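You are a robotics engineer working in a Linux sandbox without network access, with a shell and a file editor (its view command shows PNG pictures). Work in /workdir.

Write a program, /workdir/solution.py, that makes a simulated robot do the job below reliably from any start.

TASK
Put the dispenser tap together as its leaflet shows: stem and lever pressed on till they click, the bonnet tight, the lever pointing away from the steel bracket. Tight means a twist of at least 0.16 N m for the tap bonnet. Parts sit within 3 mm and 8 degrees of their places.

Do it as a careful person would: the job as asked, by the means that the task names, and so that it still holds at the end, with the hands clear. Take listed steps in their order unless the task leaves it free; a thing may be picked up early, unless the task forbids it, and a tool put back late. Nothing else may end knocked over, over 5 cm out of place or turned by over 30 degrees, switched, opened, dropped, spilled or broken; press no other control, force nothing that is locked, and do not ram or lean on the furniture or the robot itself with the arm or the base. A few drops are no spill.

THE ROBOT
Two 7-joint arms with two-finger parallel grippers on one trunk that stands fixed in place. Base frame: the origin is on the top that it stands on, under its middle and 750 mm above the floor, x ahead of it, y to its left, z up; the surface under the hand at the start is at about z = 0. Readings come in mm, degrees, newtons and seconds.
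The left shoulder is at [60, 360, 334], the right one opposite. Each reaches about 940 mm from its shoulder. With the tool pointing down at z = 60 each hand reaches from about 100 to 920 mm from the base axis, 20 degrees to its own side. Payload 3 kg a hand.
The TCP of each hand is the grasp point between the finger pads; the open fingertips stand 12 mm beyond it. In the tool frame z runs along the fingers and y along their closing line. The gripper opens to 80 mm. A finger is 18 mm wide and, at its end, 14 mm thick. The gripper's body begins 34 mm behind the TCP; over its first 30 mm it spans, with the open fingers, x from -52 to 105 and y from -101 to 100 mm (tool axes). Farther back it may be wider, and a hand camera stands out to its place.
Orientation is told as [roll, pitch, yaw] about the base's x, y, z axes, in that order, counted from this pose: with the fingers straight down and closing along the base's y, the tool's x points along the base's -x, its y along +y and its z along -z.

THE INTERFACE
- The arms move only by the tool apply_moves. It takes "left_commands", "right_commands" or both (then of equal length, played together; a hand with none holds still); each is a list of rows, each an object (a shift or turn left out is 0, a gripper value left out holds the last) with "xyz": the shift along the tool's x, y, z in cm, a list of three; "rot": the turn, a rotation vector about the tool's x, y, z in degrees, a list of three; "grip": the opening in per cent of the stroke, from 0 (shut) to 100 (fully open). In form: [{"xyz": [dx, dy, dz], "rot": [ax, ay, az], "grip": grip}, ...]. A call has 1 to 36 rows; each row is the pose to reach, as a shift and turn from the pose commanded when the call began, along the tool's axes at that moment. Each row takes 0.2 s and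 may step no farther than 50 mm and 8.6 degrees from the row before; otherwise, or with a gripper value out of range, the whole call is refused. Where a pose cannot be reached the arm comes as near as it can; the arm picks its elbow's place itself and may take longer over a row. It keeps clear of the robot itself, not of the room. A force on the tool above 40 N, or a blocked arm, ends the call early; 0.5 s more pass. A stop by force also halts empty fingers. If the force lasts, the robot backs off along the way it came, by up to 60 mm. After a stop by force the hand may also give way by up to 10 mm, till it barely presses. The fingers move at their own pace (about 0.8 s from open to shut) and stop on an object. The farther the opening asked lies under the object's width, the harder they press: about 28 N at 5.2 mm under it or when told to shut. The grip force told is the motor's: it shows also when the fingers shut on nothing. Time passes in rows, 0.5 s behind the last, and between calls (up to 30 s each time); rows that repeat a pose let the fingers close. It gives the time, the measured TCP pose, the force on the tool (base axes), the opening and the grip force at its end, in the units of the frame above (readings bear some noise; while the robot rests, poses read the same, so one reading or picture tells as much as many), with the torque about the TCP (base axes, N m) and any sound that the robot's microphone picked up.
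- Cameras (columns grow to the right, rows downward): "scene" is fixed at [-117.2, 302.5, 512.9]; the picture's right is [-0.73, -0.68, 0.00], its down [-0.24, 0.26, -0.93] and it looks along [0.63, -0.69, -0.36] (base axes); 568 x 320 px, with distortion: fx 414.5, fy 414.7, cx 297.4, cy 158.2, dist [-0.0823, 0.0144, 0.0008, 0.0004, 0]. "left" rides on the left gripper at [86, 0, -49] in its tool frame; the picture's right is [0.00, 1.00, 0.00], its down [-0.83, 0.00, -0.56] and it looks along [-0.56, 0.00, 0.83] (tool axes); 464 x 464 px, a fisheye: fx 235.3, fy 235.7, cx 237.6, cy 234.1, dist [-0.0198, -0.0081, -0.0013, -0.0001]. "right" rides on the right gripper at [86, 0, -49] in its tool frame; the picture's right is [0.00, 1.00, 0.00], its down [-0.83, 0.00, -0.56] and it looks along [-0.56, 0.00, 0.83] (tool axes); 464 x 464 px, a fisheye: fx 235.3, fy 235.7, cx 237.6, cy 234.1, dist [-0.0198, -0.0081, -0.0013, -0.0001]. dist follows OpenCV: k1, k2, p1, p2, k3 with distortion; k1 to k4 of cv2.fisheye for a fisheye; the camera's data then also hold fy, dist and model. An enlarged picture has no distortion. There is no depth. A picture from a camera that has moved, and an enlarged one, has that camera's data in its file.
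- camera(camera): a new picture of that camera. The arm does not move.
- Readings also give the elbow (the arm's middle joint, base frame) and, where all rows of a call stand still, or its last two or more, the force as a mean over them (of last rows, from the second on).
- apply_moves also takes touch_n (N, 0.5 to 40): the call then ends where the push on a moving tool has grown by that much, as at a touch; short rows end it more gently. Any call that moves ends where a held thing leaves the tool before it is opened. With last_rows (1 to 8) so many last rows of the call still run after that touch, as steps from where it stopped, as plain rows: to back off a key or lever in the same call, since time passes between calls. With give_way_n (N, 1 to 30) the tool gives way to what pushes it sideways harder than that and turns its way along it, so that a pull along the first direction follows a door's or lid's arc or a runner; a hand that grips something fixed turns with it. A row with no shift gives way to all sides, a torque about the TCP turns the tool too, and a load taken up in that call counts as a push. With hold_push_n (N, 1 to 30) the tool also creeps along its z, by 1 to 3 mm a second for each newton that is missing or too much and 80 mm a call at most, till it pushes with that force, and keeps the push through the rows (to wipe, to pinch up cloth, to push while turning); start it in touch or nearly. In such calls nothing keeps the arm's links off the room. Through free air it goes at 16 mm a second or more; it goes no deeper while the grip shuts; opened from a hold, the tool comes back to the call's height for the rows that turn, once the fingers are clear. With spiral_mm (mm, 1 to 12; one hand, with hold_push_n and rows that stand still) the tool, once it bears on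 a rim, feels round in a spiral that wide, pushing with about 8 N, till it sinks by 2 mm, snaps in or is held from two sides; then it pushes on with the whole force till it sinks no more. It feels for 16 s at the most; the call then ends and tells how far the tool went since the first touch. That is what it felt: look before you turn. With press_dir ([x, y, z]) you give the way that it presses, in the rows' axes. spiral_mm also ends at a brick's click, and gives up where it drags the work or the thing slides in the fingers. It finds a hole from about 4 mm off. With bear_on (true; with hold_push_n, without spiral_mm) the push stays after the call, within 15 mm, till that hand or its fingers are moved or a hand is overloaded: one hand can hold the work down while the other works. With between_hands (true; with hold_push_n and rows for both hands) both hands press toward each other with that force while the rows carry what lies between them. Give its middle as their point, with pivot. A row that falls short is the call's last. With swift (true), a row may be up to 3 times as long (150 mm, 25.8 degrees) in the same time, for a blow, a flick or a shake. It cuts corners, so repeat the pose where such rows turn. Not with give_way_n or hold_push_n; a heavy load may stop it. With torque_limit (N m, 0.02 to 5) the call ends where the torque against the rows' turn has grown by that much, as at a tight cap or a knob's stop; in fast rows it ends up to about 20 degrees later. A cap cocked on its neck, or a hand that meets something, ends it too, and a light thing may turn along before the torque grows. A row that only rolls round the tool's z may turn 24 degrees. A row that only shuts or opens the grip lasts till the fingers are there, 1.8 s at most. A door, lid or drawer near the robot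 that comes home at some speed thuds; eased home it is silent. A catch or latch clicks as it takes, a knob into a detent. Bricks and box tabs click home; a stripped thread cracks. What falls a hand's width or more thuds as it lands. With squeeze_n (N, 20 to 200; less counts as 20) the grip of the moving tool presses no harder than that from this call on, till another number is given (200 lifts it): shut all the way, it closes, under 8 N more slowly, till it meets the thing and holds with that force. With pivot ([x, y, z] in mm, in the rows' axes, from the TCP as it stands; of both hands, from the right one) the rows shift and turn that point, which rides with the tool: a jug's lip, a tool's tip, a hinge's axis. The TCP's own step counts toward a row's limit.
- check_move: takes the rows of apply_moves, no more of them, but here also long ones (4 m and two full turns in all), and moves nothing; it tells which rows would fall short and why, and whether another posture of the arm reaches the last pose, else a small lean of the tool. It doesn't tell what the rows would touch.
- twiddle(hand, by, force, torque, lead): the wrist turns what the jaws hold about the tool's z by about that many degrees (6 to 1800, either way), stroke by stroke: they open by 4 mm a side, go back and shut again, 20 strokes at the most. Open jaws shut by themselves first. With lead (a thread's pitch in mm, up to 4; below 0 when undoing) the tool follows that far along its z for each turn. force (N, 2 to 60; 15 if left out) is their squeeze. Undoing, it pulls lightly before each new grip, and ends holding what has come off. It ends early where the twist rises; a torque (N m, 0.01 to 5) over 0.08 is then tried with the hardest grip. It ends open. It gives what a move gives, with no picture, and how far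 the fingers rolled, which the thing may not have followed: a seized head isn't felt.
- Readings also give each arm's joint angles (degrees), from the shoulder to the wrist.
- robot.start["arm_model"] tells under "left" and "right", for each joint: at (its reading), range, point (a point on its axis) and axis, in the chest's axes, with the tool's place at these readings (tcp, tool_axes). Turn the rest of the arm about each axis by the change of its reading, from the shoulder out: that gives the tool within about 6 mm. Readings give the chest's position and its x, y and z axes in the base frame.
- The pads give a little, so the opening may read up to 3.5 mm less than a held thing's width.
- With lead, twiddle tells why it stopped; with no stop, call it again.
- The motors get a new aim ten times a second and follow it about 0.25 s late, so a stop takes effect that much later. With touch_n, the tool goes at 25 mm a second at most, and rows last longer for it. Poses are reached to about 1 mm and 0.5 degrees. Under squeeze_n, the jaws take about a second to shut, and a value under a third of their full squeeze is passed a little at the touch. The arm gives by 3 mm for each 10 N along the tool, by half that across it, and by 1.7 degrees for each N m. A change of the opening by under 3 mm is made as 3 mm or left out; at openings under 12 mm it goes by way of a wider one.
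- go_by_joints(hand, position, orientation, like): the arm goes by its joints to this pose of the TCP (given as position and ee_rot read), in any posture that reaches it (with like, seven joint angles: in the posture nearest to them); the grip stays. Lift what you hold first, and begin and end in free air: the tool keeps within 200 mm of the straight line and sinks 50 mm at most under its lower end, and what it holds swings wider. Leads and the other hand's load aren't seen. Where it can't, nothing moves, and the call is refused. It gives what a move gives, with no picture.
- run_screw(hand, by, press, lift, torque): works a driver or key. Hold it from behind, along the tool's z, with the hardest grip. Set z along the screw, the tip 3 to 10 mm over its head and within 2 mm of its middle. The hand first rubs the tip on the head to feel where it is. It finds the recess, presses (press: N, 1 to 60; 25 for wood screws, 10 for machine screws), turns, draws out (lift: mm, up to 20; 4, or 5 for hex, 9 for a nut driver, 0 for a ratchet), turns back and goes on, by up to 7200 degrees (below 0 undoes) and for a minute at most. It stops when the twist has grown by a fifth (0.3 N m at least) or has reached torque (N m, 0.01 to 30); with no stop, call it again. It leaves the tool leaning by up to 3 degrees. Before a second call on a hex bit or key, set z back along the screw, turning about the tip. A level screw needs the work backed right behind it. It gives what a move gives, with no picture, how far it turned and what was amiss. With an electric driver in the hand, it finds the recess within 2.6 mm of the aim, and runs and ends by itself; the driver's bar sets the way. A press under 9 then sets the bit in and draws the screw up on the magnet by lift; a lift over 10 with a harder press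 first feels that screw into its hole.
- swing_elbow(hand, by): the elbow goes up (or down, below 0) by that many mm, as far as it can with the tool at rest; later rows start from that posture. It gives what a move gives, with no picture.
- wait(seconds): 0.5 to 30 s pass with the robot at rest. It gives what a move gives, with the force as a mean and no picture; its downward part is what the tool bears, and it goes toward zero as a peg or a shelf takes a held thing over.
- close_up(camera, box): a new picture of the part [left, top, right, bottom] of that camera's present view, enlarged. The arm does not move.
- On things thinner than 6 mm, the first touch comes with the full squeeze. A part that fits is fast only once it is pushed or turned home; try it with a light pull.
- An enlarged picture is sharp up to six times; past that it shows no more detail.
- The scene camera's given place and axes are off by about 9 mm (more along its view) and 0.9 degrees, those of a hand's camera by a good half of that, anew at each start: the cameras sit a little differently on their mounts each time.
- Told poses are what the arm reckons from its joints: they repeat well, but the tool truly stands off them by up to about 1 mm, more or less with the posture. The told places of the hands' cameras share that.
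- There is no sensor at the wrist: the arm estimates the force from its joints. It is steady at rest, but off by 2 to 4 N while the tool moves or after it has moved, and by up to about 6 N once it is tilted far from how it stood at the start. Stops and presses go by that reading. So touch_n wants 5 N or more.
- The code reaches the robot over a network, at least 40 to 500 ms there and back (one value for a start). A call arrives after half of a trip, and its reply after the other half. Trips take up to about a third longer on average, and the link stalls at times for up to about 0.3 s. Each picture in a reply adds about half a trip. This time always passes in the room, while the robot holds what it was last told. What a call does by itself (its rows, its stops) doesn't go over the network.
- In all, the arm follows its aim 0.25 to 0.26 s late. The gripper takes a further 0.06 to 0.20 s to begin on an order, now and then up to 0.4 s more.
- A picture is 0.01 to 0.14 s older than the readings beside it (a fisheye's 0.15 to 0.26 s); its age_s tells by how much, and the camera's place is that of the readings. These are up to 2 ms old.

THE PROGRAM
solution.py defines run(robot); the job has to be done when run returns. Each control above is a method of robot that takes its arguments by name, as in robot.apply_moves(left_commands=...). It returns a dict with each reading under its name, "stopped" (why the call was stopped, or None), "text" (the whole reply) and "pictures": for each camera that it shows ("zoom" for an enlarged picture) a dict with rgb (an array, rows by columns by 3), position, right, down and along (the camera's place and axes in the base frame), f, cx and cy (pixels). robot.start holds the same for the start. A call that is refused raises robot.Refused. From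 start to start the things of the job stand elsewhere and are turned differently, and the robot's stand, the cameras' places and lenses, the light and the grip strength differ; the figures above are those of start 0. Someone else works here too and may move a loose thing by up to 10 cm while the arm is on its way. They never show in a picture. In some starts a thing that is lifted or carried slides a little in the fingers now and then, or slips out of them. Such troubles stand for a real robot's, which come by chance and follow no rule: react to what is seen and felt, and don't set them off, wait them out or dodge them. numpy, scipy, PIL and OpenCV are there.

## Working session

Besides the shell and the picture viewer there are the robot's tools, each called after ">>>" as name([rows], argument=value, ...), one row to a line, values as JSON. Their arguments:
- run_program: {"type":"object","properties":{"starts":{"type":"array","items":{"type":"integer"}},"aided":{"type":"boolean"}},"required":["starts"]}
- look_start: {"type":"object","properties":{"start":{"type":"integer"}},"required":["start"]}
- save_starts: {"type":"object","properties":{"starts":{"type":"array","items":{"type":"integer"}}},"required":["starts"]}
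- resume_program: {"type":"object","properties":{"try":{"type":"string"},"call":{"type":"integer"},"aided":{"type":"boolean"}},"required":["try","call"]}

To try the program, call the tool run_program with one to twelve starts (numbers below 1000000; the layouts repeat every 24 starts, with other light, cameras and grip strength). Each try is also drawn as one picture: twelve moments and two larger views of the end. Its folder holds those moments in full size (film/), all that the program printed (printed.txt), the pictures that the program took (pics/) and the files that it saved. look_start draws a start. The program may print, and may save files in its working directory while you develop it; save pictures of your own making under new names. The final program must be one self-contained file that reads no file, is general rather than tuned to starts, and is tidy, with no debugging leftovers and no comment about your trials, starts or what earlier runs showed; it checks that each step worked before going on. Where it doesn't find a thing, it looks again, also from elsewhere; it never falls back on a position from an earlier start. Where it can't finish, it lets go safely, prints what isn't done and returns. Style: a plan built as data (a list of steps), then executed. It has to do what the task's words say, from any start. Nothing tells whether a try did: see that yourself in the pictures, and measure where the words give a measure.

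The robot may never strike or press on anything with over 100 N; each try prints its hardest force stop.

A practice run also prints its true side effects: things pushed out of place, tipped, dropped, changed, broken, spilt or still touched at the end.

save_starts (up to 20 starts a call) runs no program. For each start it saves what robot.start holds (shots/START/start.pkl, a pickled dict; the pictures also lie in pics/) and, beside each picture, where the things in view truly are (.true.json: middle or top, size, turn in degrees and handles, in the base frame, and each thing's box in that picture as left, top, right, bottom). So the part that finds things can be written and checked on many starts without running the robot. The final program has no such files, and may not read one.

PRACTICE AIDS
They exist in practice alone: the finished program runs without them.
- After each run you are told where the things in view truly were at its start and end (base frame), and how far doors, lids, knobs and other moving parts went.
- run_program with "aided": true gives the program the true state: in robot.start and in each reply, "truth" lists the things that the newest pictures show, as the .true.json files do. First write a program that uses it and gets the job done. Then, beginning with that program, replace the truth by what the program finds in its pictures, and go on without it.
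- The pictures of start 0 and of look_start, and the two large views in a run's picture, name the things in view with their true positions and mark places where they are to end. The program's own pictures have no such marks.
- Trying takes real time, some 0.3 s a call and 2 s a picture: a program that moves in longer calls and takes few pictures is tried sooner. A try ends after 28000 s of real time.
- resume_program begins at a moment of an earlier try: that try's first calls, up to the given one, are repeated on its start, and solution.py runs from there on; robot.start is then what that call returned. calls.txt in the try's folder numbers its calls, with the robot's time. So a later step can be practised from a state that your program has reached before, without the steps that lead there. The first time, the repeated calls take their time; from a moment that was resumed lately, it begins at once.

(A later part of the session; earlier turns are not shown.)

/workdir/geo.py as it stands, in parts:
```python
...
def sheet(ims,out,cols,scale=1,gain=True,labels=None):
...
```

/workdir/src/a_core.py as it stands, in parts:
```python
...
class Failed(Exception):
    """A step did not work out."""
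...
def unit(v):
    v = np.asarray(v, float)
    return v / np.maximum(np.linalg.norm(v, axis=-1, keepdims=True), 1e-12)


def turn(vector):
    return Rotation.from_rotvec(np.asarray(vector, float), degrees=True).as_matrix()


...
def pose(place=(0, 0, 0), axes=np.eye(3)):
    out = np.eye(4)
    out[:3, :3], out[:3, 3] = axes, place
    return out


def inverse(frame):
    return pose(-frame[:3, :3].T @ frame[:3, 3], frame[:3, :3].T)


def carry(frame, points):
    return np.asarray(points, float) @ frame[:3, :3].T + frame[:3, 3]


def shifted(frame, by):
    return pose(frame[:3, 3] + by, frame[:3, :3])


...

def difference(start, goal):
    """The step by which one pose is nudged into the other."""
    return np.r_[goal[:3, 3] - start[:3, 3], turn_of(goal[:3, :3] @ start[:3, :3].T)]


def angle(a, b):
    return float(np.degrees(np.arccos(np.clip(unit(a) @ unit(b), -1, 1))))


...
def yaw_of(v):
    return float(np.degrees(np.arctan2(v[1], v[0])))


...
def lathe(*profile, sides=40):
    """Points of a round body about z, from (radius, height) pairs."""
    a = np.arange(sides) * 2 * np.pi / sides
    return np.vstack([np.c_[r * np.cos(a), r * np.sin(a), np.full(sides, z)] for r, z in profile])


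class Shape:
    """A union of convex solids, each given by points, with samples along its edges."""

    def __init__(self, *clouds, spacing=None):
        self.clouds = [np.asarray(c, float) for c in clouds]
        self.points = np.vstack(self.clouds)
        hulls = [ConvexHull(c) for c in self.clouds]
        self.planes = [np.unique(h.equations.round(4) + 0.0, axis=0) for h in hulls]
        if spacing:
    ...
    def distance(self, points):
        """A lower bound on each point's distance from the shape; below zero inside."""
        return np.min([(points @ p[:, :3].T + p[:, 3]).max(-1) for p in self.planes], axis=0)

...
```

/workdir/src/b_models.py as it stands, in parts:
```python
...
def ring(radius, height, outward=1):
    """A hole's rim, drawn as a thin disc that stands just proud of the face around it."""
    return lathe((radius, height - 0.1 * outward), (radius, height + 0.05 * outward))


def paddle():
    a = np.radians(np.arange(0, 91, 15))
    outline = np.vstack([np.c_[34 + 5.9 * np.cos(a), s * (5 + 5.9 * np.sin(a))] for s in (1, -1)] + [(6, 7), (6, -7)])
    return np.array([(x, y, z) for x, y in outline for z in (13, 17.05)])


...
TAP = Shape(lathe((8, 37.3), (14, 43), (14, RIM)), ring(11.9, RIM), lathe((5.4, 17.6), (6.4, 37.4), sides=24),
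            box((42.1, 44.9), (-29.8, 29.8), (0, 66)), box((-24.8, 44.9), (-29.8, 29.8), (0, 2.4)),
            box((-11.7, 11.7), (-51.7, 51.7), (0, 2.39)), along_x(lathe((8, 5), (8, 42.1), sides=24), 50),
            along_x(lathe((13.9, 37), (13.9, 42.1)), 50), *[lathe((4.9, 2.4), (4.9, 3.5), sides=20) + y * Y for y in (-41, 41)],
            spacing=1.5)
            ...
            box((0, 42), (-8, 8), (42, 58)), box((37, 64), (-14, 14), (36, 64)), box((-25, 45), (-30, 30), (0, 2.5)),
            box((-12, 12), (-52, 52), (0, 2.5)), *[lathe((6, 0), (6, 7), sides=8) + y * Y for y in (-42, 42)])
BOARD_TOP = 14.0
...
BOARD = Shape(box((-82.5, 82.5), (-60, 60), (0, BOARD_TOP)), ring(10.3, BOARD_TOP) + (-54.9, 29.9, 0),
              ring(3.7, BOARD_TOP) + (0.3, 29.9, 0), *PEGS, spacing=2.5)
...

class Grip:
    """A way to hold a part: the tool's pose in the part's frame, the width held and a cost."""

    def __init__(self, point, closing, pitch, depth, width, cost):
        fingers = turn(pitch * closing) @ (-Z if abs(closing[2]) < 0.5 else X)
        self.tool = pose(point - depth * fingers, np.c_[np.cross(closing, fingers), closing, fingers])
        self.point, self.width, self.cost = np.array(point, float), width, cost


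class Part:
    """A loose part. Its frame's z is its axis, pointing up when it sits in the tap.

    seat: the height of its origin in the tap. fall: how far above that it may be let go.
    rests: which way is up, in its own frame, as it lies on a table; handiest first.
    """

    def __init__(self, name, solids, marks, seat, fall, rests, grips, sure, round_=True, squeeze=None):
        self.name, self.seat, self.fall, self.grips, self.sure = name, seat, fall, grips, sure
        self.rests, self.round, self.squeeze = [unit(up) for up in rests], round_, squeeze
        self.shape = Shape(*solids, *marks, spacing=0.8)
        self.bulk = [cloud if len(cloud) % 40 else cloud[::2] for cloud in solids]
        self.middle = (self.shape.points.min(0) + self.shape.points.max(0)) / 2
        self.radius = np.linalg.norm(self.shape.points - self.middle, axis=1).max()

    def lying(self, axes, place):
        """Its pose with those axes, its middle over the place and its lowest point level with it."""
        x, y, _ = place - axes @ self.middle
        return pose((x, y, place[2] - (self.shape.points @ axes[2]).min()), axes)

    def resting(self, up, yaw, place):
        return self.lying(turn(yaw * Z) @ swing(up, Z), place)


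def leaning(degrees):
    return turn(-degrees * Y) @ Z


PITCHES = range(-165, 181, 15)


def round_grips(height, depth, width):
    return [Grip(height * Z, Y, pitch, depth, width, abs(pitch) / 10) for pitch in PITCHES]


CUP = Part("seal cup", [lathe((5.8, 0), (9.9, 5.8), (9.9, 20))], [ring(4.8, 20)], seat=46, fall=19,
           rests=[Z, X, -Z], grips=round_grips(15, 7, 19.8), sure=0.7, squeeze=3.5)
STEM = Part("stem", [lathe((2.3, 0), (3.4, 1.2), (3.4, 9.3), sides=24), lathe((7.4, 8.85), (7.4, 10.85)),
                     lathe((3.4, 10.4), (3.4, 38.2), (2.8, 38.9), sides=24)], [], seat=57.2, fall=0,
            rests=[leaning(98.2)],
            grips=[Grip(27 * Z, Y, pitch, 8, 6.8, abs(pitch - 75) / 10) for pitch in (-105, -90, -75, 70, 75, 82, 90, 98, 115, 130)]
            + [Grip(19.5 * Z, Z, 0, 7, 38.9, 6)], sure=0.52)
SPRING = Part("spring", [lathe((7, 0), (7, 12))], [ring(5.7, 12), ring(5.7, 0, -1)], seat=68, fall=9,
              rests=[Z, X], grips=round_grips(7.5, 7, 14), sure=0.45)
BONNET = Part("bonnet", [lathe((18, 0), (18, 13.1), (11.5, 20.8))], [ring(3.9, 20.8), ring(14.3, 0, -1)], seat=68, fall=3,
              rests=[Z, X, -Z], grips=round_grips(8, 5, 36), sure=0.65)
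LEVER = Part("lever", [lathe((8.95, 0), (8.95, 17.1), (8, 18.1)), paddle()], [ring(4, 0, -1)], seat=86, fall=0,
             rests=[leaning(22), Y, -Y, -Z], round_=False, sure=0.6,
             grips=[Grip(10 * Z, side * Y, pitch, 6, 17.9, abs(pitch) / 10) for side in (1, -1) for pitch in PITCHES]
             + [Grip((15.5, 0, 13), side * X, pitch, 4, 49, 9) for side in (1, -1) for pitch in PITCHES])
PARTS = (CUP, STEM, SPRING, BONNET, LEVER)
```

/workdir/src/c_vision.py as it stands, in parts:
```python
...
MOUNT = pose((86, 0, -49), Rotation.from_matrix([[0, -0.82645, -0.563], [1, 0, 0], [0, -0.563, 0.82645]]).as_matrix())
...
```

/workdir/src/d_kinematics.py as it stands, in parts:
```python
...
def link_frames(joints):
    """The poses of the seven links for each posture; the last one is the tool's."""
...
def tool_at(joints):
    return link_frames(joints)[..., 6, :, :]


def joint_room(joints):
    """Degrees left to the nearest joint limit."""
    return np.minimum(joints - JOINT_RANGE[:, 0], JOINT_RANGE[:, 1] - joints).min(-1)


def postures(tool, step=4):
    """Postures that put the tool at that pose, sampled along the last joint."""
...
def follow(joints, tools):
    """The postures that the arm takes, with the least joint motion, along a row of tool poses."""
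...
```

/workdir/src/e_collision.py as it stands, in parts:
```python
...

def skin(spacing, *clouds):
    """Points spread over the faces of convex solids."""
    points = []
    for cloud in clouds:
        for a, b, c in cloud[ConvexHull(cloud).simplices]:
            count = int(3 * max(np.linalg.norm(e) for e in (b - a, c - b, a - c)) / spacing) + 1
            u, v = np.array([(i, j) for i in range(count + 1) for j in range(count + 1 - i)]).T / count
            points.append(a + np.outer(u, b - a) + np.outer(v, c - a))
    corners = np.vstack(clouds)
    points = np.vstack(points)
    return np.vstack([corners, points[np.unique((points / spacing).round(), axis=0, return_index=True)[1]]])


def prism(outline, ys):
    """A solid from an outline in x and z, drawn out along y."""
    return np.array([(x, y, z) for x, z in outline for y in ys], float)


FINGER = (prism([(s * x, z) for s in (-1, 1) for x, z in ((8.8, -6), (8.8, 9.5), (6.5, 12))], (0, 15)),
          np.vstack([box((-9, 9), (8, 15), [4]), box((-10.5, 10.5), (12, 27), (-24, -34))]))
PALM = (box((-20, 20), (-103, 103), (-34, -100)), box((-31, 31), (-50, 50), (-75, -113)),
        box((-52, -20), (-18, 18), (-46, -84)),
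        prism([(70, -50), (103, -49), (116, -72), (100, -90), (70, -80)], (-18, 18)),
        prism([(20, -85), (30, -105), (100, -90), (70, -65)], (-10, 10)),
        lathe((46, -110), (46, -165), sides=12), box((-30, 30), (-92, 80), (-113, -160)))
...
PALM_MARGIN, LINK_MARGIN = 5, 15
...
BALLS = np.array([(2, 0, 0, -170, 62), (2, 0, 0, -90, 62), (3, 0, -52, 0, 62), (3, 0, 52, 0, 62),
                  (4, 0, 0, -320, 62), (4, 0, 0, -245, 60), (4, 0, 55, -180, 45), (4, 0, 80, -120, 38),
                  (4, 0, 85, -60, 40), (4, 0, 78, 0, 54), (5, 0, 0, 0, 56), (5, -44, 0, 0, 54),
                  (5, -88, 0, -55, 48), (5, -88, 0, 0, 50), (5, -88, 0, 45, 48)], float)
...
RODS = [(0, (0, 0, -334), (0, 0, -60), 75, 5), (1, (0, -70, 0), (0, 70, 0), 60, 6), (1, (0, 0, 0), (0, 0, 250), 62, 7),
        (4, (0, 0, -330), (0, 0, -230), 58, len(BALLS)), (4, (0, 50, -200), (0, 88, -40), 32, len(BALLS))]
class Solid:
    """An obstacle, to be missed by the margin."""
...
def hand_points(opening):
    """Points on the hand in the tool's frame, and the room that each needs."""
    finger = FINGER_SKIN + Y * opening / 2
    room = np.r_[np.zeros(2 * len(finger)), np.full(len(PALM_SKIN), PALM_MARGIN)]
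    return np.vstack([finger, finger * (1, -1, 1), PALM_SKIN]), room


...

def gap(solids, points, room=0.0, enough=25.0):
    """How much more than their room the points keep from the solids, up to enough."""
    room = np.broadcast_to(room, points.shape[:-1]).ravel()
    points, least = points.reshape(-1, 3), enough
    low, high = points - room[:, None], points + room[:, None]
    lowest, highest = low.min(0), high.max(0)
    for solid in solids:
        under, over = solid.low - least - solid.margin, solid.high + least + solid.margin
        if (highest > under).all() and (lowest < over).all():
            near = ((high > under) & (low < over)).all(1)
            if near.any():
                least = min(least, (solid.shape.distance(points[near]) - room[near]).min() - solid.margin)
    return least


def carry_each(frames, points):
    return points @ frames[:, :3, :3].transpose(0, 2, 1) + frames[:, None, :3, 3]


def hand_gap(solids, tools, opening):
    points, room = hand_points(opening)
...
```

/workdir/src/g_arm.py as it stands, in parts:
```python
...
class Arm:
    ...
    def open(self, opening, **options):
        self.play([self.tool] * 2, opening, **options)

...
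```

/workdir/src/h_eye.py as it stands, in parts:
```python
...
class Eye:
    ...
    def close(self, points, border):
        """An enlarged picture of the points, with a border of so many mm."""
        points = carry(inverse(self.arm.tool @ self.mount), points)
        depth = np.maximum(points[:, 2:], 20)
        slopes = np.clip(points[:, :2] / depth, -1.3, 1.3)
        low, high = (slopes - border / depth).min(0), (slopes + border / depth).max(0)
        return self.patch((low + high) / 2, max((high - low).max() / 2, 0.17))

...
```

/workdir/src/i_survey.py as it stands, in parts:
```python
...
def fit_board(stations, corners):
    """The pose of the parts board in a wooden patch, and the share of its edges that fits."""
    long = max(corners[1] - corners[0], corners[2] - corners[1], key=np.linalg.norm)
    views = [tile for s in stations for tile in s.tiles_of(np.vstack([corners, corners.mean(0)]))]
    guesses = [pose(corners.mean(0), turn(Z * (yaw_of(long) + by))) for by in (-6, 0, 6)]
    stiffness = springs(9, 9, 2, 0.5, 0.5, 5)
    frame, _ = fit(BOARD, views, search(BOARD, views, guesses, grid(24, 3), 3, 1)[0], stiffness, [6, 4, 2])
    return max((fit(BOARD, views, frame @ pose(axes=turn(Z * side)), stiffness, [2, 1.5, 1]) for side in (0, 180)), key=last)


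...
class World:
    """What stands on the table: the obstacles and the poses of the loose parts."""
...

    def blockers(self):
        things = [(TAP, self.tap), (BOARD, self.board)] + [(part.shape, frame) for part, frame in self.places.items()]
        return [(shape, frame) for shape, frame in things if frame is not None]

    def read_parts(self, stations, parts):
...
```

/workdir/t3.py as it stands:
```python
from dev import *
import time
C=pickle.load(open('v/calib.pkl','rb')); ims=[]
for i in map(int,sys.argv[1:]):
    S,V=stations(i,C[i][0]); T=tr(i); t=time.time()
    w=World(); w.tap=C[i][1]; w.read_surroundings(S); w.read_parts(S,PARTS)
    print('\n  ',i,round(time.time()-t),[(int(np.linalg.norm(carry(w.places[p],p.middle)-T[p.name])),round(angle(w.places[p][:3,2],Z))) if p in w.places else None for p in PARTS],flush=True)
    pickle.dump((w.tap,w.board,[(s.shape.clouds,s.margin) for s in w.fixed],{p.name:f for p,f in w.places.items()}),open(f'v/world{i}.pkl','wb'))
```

View /workdir/v/m1.png

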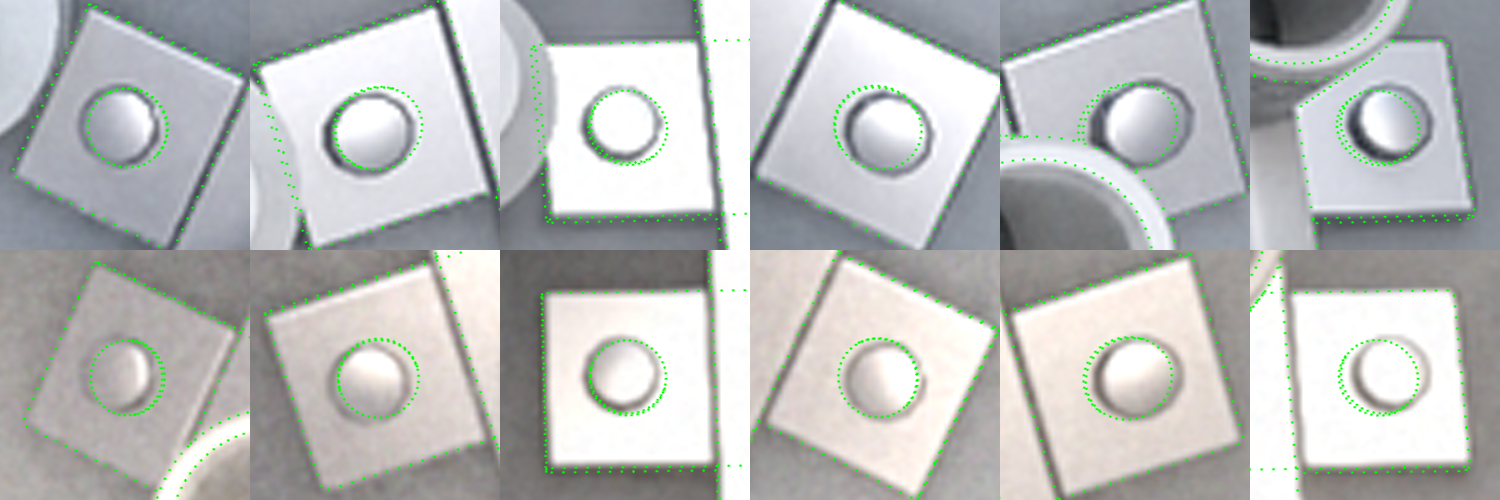

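```bash
cd /workdir && python3 - <<'E'
s=open('src/b_models.py').read()
s=s.replace("lathe((4.9, 2.4), (4.9, 3.5), sides=20) + y * Y for y in (-41, 41)","lathe((5, 2.4), (5, 3.3), sides=20) + y * Y for y in (-42, 42)")
s=s.replace("lathe((6, 0), (6, 7), sides=8)","lathe((6, 0), (6, 5), sides=8)")
old=s[s.index("class Grip"):s.index("class Part")]
s=s.replace(old,'''class Grip:
    """A way to hold a part: the tool's pose in the part's frame, the width held and a cost.

    give: how far short of that pose the fingers may stay. twists: how far askew they may close.
    """

    def __init__(self, point, closing, pitch, depth, width, cost, give=3, twists=(0,)):
        fingers = turn(pitch * closing) @ (-Z if abs(closing[2]) < 0.5 else X)
        self.tool = pose(point - depth * fingers, np.c_[np.cross(closing, fingers), closing, fingers])
        self.point, self.width, self.cost, self.give, self.twists = np.array(point, float), width, cost, give, twists


''')
old=s[s.index("PITCHES ="):]
s=s.replace(old,'''PITCHES = range(-165, 181, 15)
ASKEW = (0, -10, 10, -20, 20, -30, 30, -40, 40)


def round_grips(height, depth, width):
    return [Grip(height * Z, Y, pitch, depth, width, abs(pitch) / 10) for pitch in PITCHES]


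CUP = Part("seal cup", [lathe((5.8, 0), (9.9, 5.8), (9.9, 20))], [ring(4.8, 20)], seat=46, fall=19, sure=0.65,
           rests=[Z, X, -Z], grips=round_grips(15, 7, 19.8), squeeze=3.5)
STEM = Part("stem", [lathe((2.3, 0), (3.4, 1.2), (3.4, 9.3), sides=24), lathe((7.4, 8.85), (7.4, 10.85)),
                     lathe((3.4, 10.4), (3.4, 38.2), (2.8, 38.9), sides=24)], [], seat=57.2, fall=0, sure=0.52,
            rests=[leaning(98.2)],
            grips=[Grip(27 * Z, Y, pitch, 7.5, 6.8, abs(pitch - 85) / 8, twists=ASKEW)
                   for pitch in (-135, -120, -98, -85, -70, 65, 70, 75, 80, 85, 90, 98, 115, 130, 145)]
            + [Grip(19.5 * Z, side * Z, pitch, 7, 38.9, 6, twists=ASKEW[:5]) for side in (1, -1) for pitch in (-30, -15, 0, 15, 30)])
SPRING = Part("spring", [lathe((7, 0), (7, 12))], [ring(5.7, 12), ring(5.7, 0, -1)], seat=68, fall=9, sure=0.45,
              rests=[Z, X], grips=round_grips(7.5, 7, 14))
BONNET = Part("bonnet", [lathe((18, 0), (18, 13.1), (11.5, 20.8))], [ring(3.9, 20.8), ring(14.3, 0, -1)], seat=68, fall=3,
              sure=0.6, rests=[Z, X, -Z], grips=round_grips(8, 5, 36))
LEVER = Part("lever", [lathe((8.95, 0), (8.95, 17.1), (8, 18.1)), paddle()], [ring(4, 0, -1)], seat=86, fall=0, sure=0.6,
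             rests=[leaning(22), Y, -Y, -Z], round_=False,
             grips=[Grip(10 * Z, side * Y, pitch, 6, 17.9, abs(pitch) / 10, twists=ASKEW) for side in (1, -1) for pitch in PITCHES]
             + [Grip((15.5, 0, 13), side * X, pitch, 4, 49, 9, twists=ASKEW[:5]) for side in (1, -1) for pitch in PITCHES])
PARTS = (CUP, STEM, SPRING, BONNET, LEVER)
''')
s=s.replace("        self.middle = (self","        self.skin = skin(2, *self.bulk)\n        self.middle = (self")
open('src/b_models.py','w').write(s)

s=open('src/e_collision.py').read()
sk=s[s.index("def skin"):s.index("def prism")]
s=s.replace(sk,'')
a=open('src/a_core.py').read()
a=a.replace("class Shape:",sk+"class Shape:")
a=a.replace("def shifted(",'''def carry_each(frames, points):
    return points @ frames[:, :3, :3].transpose(0, 2, 1) + frames[:, None, :3, 3]


def shifted(''')
a=a.replace("def difference(",'''def pivoted(frame, point, axes):
    """The pose turned about a point."""
    return pose(point, axes) @ shifted(frame, -np.asarray(point))


def spun(frame, degrees):
    """The pose turned about its own z."""
    return frame @ pose(axes=turn(degrees * Z))


def difference(''')
open('src/a_core.py','w').write(a)
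old=s[s.index("def gap("):]
s=s.replace(old,'''def gap(solids, points, room=0.0, enough=40.0):
    """For each row of points, how much more than their room they keep from the solids, up to enough."""
    room = np.broadcast_to(room, points.shape[:-1])
    least = np.full(room.shape, float(enough))
    low, high = points - room[..., None], points + room[..., None]
    lowest, highest = low.min((0, 1)), high.max((0, 1))
    for solid in solids:
        under, over = solid.low - enough - solid.margin, solid.high + enough + solid.margin
        if (highest > under).all() and (lowest < over).all():
            near = ((high > under) & (low < over)).all(2)
            least[near] = np.minimum(least[near], solid.shape.distance(points[near]) - room[near] - solid.margin)
    return least.min(1)


def hand_gap(solids, tools, opening, enough=6.0):
    points, room = hand_points(opening)
    return gap(solids, carry_each(np.array(tools), points), room, enough).min()


def links_gap(solids, path):
    """For each posture, the room that the arm's links keep from the solids and from each other."""
    frames = link_frames(path)
    holders = frames[:, BALLS[:, 0].astype(int)]
    balls = (holders[..., :3, :3] @ BALLS[:, 1:4, None])[..., 0] + holders[..., :3, 3]
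    least = gap(solids, balls, BALLS[:, 4] + LINK_MARGIN)
    points = np.concatenate([balls, carry_each(frames[:, 6], np.vstack(PALM))], axis=1)
    radii = np.r_[BALLS[:, 4], np.zeros(points.shape[1] - len(BALLS))] + LINK_MARGIN
    for link, start, end, radius, first in RODS:
        a, b = carry_each(frames[:, link], np.array([start, end], float)).transpose(1, 0, 2)[:, :, None]
        t = np.clip(((points[:, first:] - a) * (b - a)).sum(-1) / ((b - a) ** 2).sum(-1), 0, 1)
        apart = np.linalg.norm(points[:, first:] - a - t[..., None] * (b - a), axis=-1)
        least = np.minimum(least, (apart - radii[first:]).min(1) - radius)
    return least
''')
open('src/e_collision.py','w').write(s)
s=open('src/i_survey.py').read()
s=s.replace("frame @ pose(axes=turn(Z * side))","spun(frame, side)")
s=s.replace('''    def blockers(self):
        things = [(TAP, self.tap), (BOARD, self.board)] + [(part.shape, frame) for part, frame in self.places.items()]
        return [(shape, frame) for shape, frame in things if frame is not None]
''','''    def blockers(self, but=None):
        things = [(TAP, self.tap), (BOARD, self.board)] + [(p.shape, frame) for p, frame in self.places.items() if p is not but]
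        return [(shape, frame) for shape, frame in things if frame is not None]

    def solids(self, but=None):
        return self.fixed + [Solid(part.bulk, frame, 1) for part, frame in self.places.items() if part is not but]

    def seat(self, part):
        """The part's pose in the finished tap; the lever points away from the bracket."""
        return spun(shifted(self.tap, part.seat * Z), 180)
''')
open('src/i_survey.py','w').write(s)
E
cat > src/j_plan.py <<'E'


# ---------------------------------------------------------------- planning grips and ways

HOVER, TRAVEL_GAP = 45.0, 18.0
NOTHING = (np.inf, None)


def cheapest(options, price):
    """The best of (least cost, option) pairs; price gives an option's further cost and what comes of it."""
    best = NOTHING
    for least, option in sorted(options, key=lambda pair: pair[0]):
        if least >= best[0]:
            break
        further, result = price(option)
        if least + further < best[0]:
            best = (least + further, result)
    return best


def strain(solids, path):
    """For each posture, a cost for being near a joint's limit or an obstacle."""
    ease = np.minimum(np.minimum(joint_room(path), 171 - path[:, 3]), 20)
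    room = np.minimum(links_gap(solids, path), 25)
    cost = 25 / np.maximum(ease, 1) - 1.25 + 30 / (np.maximum(room, 0) + 5) - 1
    return np.where((ease > 3.5) & (room > 0), cost, np.inf)


def posture_for(solids, tools, near):
    """The cost of the handiest posture from which the arm can follow the tool poses, and that posture."""
    found = postures(tools[-1], 5)
    if not len(found):
        return NOTHING
    costs, changes = strain(solids, found), np.maximum(abs(found - near).max(1) - 60, 0) / 60

    def price(index):
        path = np.vstack([found[index], *follow(found[index], tools[-2::-1])])
        jerk = abs(np.diff(path, axis=0)).max(initial=0)
        return strain(solids, path).max() - costs[index] + max(jerk - 8, 0), path[-1]

    return cheapest([(costs[i] + changes[i], i) for i in np.argsort(costs + changes)[:18:3]], price)


class Reach:
    """A way for the hand to come down to a pose: from where, in which posture and how far open."""

    def __init__(self, goal, hover, joints, opening):
        self.goal, self.hover, self.joints, self.opening = goal, hover, joints, opening


def descent(tool, up, heights):
    return [shifted(tool, up * height) for height in heights]


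def opening_round(part, frame, tools):
    """The opening at which the fingers just pass the part at those poses."""
    local = carry_each(np.array([inverse(tool) @ frame for tool in tools]), part.skin)
    return 2 * abs(local[(abs(local[..., 0]) < 11) & (local[..., 2] < 13.5), 1]).max(initial=0)


def reach_for(solids, tool, up, widths, give, near):
    """The cost and the way of coming down to the tool's pose, stopping short by up to give where it must.

    widths are the opening on the part and the least that passes it.
    """
    for play in (10, 5):
        opening = min(widths[1] + play, 80)
        if hand_gap(solids, descent(tool, up, [give, give + HOVER]), opening) < 0.4:
            continue
        lifts = (lift for lift in np.arange(0, give + 0.1, 0.25 if give <= 3 else 1)
                 if min(hand_gap(solids, descent(tool, up, [lift]), w) for w in (widths[0], opening)) >= 0.4)
        lift = next(lifts, None)
        if lift is None:
            continue
        room = min(hand_gap(solids, descent(tool, up, lift + np.array([4, 10, 18, 30, HOVER])), opening), 4.4)
        if room < (2.5 if play > 5 else 0.4):
            continue
        tools = descent(tool, up, lift + np.linspace(HOVER, 0, 4))
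        cost, joints = posture_for(solids, tools, near)
        return cost + (10 - play) / 4 + (4.4 - room) + lift / give, Reach(tools[-1], tools[0], joints, opening)
    return NOTHING


def spins(part, frame):
    """The poses that are the same to a part."""
    if not part.round:
        return [frame]
    up = frame[2, :3] if abs(frame[2, 2]) < 0.995 else frame[0, :3]
    return [spun(frame, yaw_of(up) + spin) for spin in range(0, 360, 15)]


def holds(part, frame, grip, twists):
    """The tool's poses that have a lying part in that grip, each with a cost for its slant."""
    for same in spins(part, frame):
        tool = same @ grip.tool
        lean, skew = angle(tool[:3, 2], -Z), abs(90 - angle(tool[:3, 1], Z))
        if lean < 62 and skew < 42:
            for twist in twists:
                yield lean / 20 + skew / 8 + abs(twist) / 6, pivoted(tool, carry(same, grip.point), turn(twist * Z))


def reach_on_table(solids, part, frame, grip, tool, give, near):
    up = unit(Z - tool[:3, 1] * tool[2, 1])
    passing = opening_round(part, frame, descent(tool, up, range(0, 25, 3)))
    return reach_for(solids, tool, up, (grip.width, max(passing, grip.width)), give, near)


def plan_fitting(solids, part, seat, grip, near):
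    """The cost and the way of putting a part in that grip into the tap."""
    tools = [same @ grip.tool for same in spins(part, seat)]
    if angle(tools[0][:3, 2], -Z) > 100 or abs(tools[0][2, 1]) > 0.7:
        return NOTHING
    low_camera = max(45 - carry(tools[0], MOUNT[:3, 3])[2] + tools[0][2, 3], 0) / 10
    return cheapest([(low_camera, tool) for tool in tools],
                    lambda tool: reach_for(solids, tool, Z, (grip.width,) * 2, max(part.fall, 0.1), near))


def plan_pick(solids, part, frame, onward, near):
    """The cost of the best grip on a lying part, with that grip and the way to it; onward prices a grip's use."""
    def price(option):
        grip, tool = option
        if onward(grip) == np.inf:
            return NOTHING
        cost, reach = reach_on_table(solids, part, frame, grip, tool, grip.give, near)
        return cost + onward(grip), (grip, reach)

    return cheapest([(grip.cost + cost, (grip, tool)) for grip in part.grips
                     for cost, tool in holds(part, frame, grip, grip.twists)], price)


def route(solids, start, goal, points, room):
    """Postures that lead from one to the other while the arm, and points that ride on the tool, keep clear."""
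    def gaps(path):
        return np.minimum(links_gap(solids, path), gap(solids, carry_each(tool_at(path), points), room, TRAVEL_GAP))

    def free(a, b):
        path = np.linspace(a, b, int(abs(b - a).max() / 3) + 2)
        needed = np.minimum((slack + 0.3 * abs(path[:, None] - ends).max(2)).min(1), TRAVEL_GAP)
        return all((gaps(path[k::4]) >= needed[k::4]).all() for k in range(min(len(path), 4)))

    ends = np.array([start, goal])
    slack = np.minimum(gaps(ends) - 2, 8)
    if free(start, goal):
        return [goal]
    chance, trees = np.random.default_rng(0), ([[start]], [[goal]])
    for spread in (8, 15, 20, 30, 30, 45, 45, 60, 60):
        vias = start + chance.uniform(0, 1, (150, 1)) * (goal - start) + chance.normal(0, spread, (150, 7))
        vias = vias[(joint_room(vias) > 5) & (vias[:, 3] < 165)]
        vias = vias[gaps(vias) >= TRAVEL_GAP] if len(vias) else vias
        for via in sorted(vias, key=lambda v: np.linalg.norm(ends - v, axis=1).sum())[:15]:
            ways = [next((way + [via] for way in tree if free(way[-1], via)), None) for tree in trees]
            if all(ways):
                return ways[0][1:] + ways[1][-2::-1]
            for tree, way in zip(trees, ways):
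                tree.extend([way] if way else [])
    raise Failed("there is no clear way for the arm")
E
cat >> dev.py <<'E'
def loadworld(i):
    W=pickle.load(open(f'/workdir/v/world{i}.pkl','rb')); w=World(); w.tap,w.board=W[:2]; w.fixed=[Solid(c,margin=m) for c,m in W[2]]
    w.places={p:W[3][p.name] for p in PARTS if p.name in W[3]}; return w
def pitch_of(g): return round(float(np.degrees(np.arctan2(g.tool[2,0],-g.tool[2,2]))))
E
cat > t5.py <<'E'
from dev import *
import time,functools
for i in map(int,sys.argv[1:]):
    w=loadworld(i); near=np.array([0,-20,0,140,0,40,0.]); o=[]
    for p in PARTS:
        t=time.time(); S=w.solids(p); seat=w.seat(p)
        fitting=functools.cache(lambda g: plan_fitting(S,p,seat,g,near))
        c,r=plan_pick(S,p,w.places[p],lambda g: fitting(g)[0],near)
        if r is None:
            c,r=plan_pick(S,p,w.places[p],lambda g: 0,near); o.append('%s STAGE %.0f'%(p.name[:4],c)+(' w%.0f'%r[0].width if r else ''))
        else:
            g,re=r; f=fitting(g)[1]
            try: n=len(route(S,re.joints,f.joints,*hand_points(g.width)))
            except Failed: n='X'
            o.append('%s %4.1f p%d l%d e%d/%d r%s %ds'%(p.name[:4],c,pitch_of(g),angle(re.goal[:3,2],-Z),joint_room(re.joints),joint_room(f.joints),n,time.time()-t))
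        w.places[p]=seat
    print(i,' | '.join(o),flush=True)
E
export OMP_NUM_THREADS=1 OPENBLAS_NUM_THREADS=1; python3 t3.py $(seq 0 11) > v/a.txt 2>&1 & python3 t3.py $(seq 12 23) > v/b.txt 2>&1; wait; grep -c None v/a.txt v/b.txt; python3 t5.py 0 1
```

```text
v/a.txt:0
v/b.txt:0
0 seal  7.2 p15 l14 e17/12 r2 3s | stem STAGE 29 w7 | spri  6.5 p30 l29 e30/17 r2 3s | bonn  4.6 p15 l15 e29/14 r2 3s | leve STAGE inf
1 seal  7.2 p15 l14 e14/13 r6 7s | stem STAGE inf | spri  4.8 p15 l14 e21/13 r4 3s | bonn  4.7 p15 l14 e31/14 r3 8s | leve STAGE 3 w18
```

```bash
cd /workdir && cat > t6.py <<'E'
from dev import *
import time,functools
for i in map(int,sys.argv[1:]):
    w=loadworld(i); near=np.array([0,-20,0,140,0,40,0.]); print(i,w.tap[:2,3])
    for p in PARTS:
        S=w.solids(p); seat=w.seat(p); o=[]
        for g in p.grips:
            c,r=plan_fitting(S,p,seat,g,near)
            if c<1e9: o.append('%d:%.1f/az%d'%(pitch_of(g),c,yaw_of(r.goal[:3,0])))
        print(' ',p.name,' '.join(o)); w.places[p]=seat
E
python3 t6.py 0 4 9 2
```

```text
0 [ 337.85 -314.36]
  seal cup -15:5.0/az149 0:7.6/az-179 15:3.0/az-30
  stem 65:0.0/az120 70:0.0/az120 75:0.0/az120 80:0.0/az120 90:12.8/az177
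  spring -60:11.9/az-59 -45:9.4/az-29 -30:7.1/az14 -15:4.5/az149 0:6.8/az30 15:2.5/az-30 30:1.0/az179 45:0.7/az179 60:0.7/az120 75:0.8/az120 90:12.7/az177
  bonnet -60:11.2/az-44 -45:8.7/az-29 -30:6.6/az14 -15:4.0/az149 0:5.8/az75 15:2.0/az-30 30:0.5/az-165 45:0.0/az179 60:0.0/az120 75:3.6/az90 90:10.0/az177
  lever 
4 [ 338.42 -214.96]
  seal cup -15:4.7/az179 0:6.3/az89 15:2.4/az-164
  stem 65:0.0/az120 70:0.0/az120 75:0.1/az120 80:0.8/az120 85:7.8/az75
  spring -60:12.1/az-59 -45:9.4/az-29 -30:6.9/az0 -15:4.1/az179 0:5.7/az89 15:1.8/az-164 30:0.6/az-164 45:0.7/az150 60:0.8/az120 75:0.9/az120
  bonnet -45:8.8/az-29 -30:6.2/az15 -15:3.6/az179 0:6.2/az-120 15:1.4/az-149 30:0.0/az-164 45:0.0/az150 60:0.2/az120 75:3.9/az0 90:8.2/az-144
  lever 
9 [ 337.91 -415.32]
  seal cup -15:5.0/az-149 0:7.9/az-30 15:3.0/az30
  stem 65:0.0/az105 70:0.0/az120 75:0.0/az120 80:0.0/az120 85:1.5/az60
  spring -60:11.6/az-74 -45:9.1/az-44 -30:6.6/az-29 -15:4.4/az-149 0:7.5/az0 15:2.4/az30 30:0.9/az150 45:0.7/az179 60:0.7/az105 75:0.8/az120
  bonnet -60:11.0/az-59 -45:8.4/az-44 -30:6.1/az-29 -15:3.9/az-149 0:6.0/az0 15:1.9/az30 30:0.4/az150 45:0.0/az179 60:0.0/az120 75:1.6/az60
  lever 
2 [ 288.02 -365.69]
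  seal cup -15:6.8/az105 0:8.3/az-150 15:4.8/az-74
  stem 65:0.0/az134 70:0.0/az119 75:0.0/az119 80:0.0/az119 85:2.7/az74 90:3.9/az45
  spring -60:12.9/az-75 -45:9.6/az-15 -30:8.9/az0 -15:6.2/az105 0:7.6/az-150 15:4.2/az-74 30:3.2/az-165 45:1.1/az164 60:0.7/az134 75:0.8/az119 90:4.9/az45
  bonnet -45:9.0/az-15 -30:8.3/az0 -15:5.3/az105 0:6.8/az134 15:3.2/az-74 30:2.8/az164 45:0.4/az149 60:0.0/az134 75:3.5/az74
  lever 
```

```bash
cd /workdir && cat >> dev.py <<'E'
def topdraw(w,tools=(),s=0.8,title=''):
    im=np.full((int(480*s),int(480*s),3),235,np.uint8); ty=w.tap[1,3]
    px=lambda P: np.c_[(ty+120-P[:,1])*s,(580-P[:,0])*s].astype(np.int32)
    def poly(c,col,fill=True):
        h=cv2.convexHull(px(c)); cv2.fillConvexPoly(im,h,col,cv2.LINE_AA) if fill else cv2.polylines(im,[h],True,col,1,cv2.LINE_AA)
    for so in w.fixed[1:]:
        for c in so.shape.clouds: g=int(200-min(c[:,2].max(),100)); poly(c,(g,g,g))
    for p,col in zip(PARTS,((230,90,20),(0,0,0),(0,160,0),(255,255,120),(30,80,230))):
        if p in w.places:
            for c in p.bulk: poly(carry(w.places[p],c),col)
    for T,op in tools:
        for c in PALM: poly(carry(T,c),(255,0,0),False)
        for sd in (1,-1): poly(carry(T,(FINGER[0]+Y*op/2)*(1,sd,1)),(255,0,255),False)
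    cv2.putText(im,str(title),(3,16),0,0.6,(200,0,0),2); return im
E
python3 -c "
from dev import *
sheet([topdraw(loadworld(i),s=0.66,title=i) for i in range(24)],'v/m1.png',6,gain=False)"
```

```text
(no output)
```

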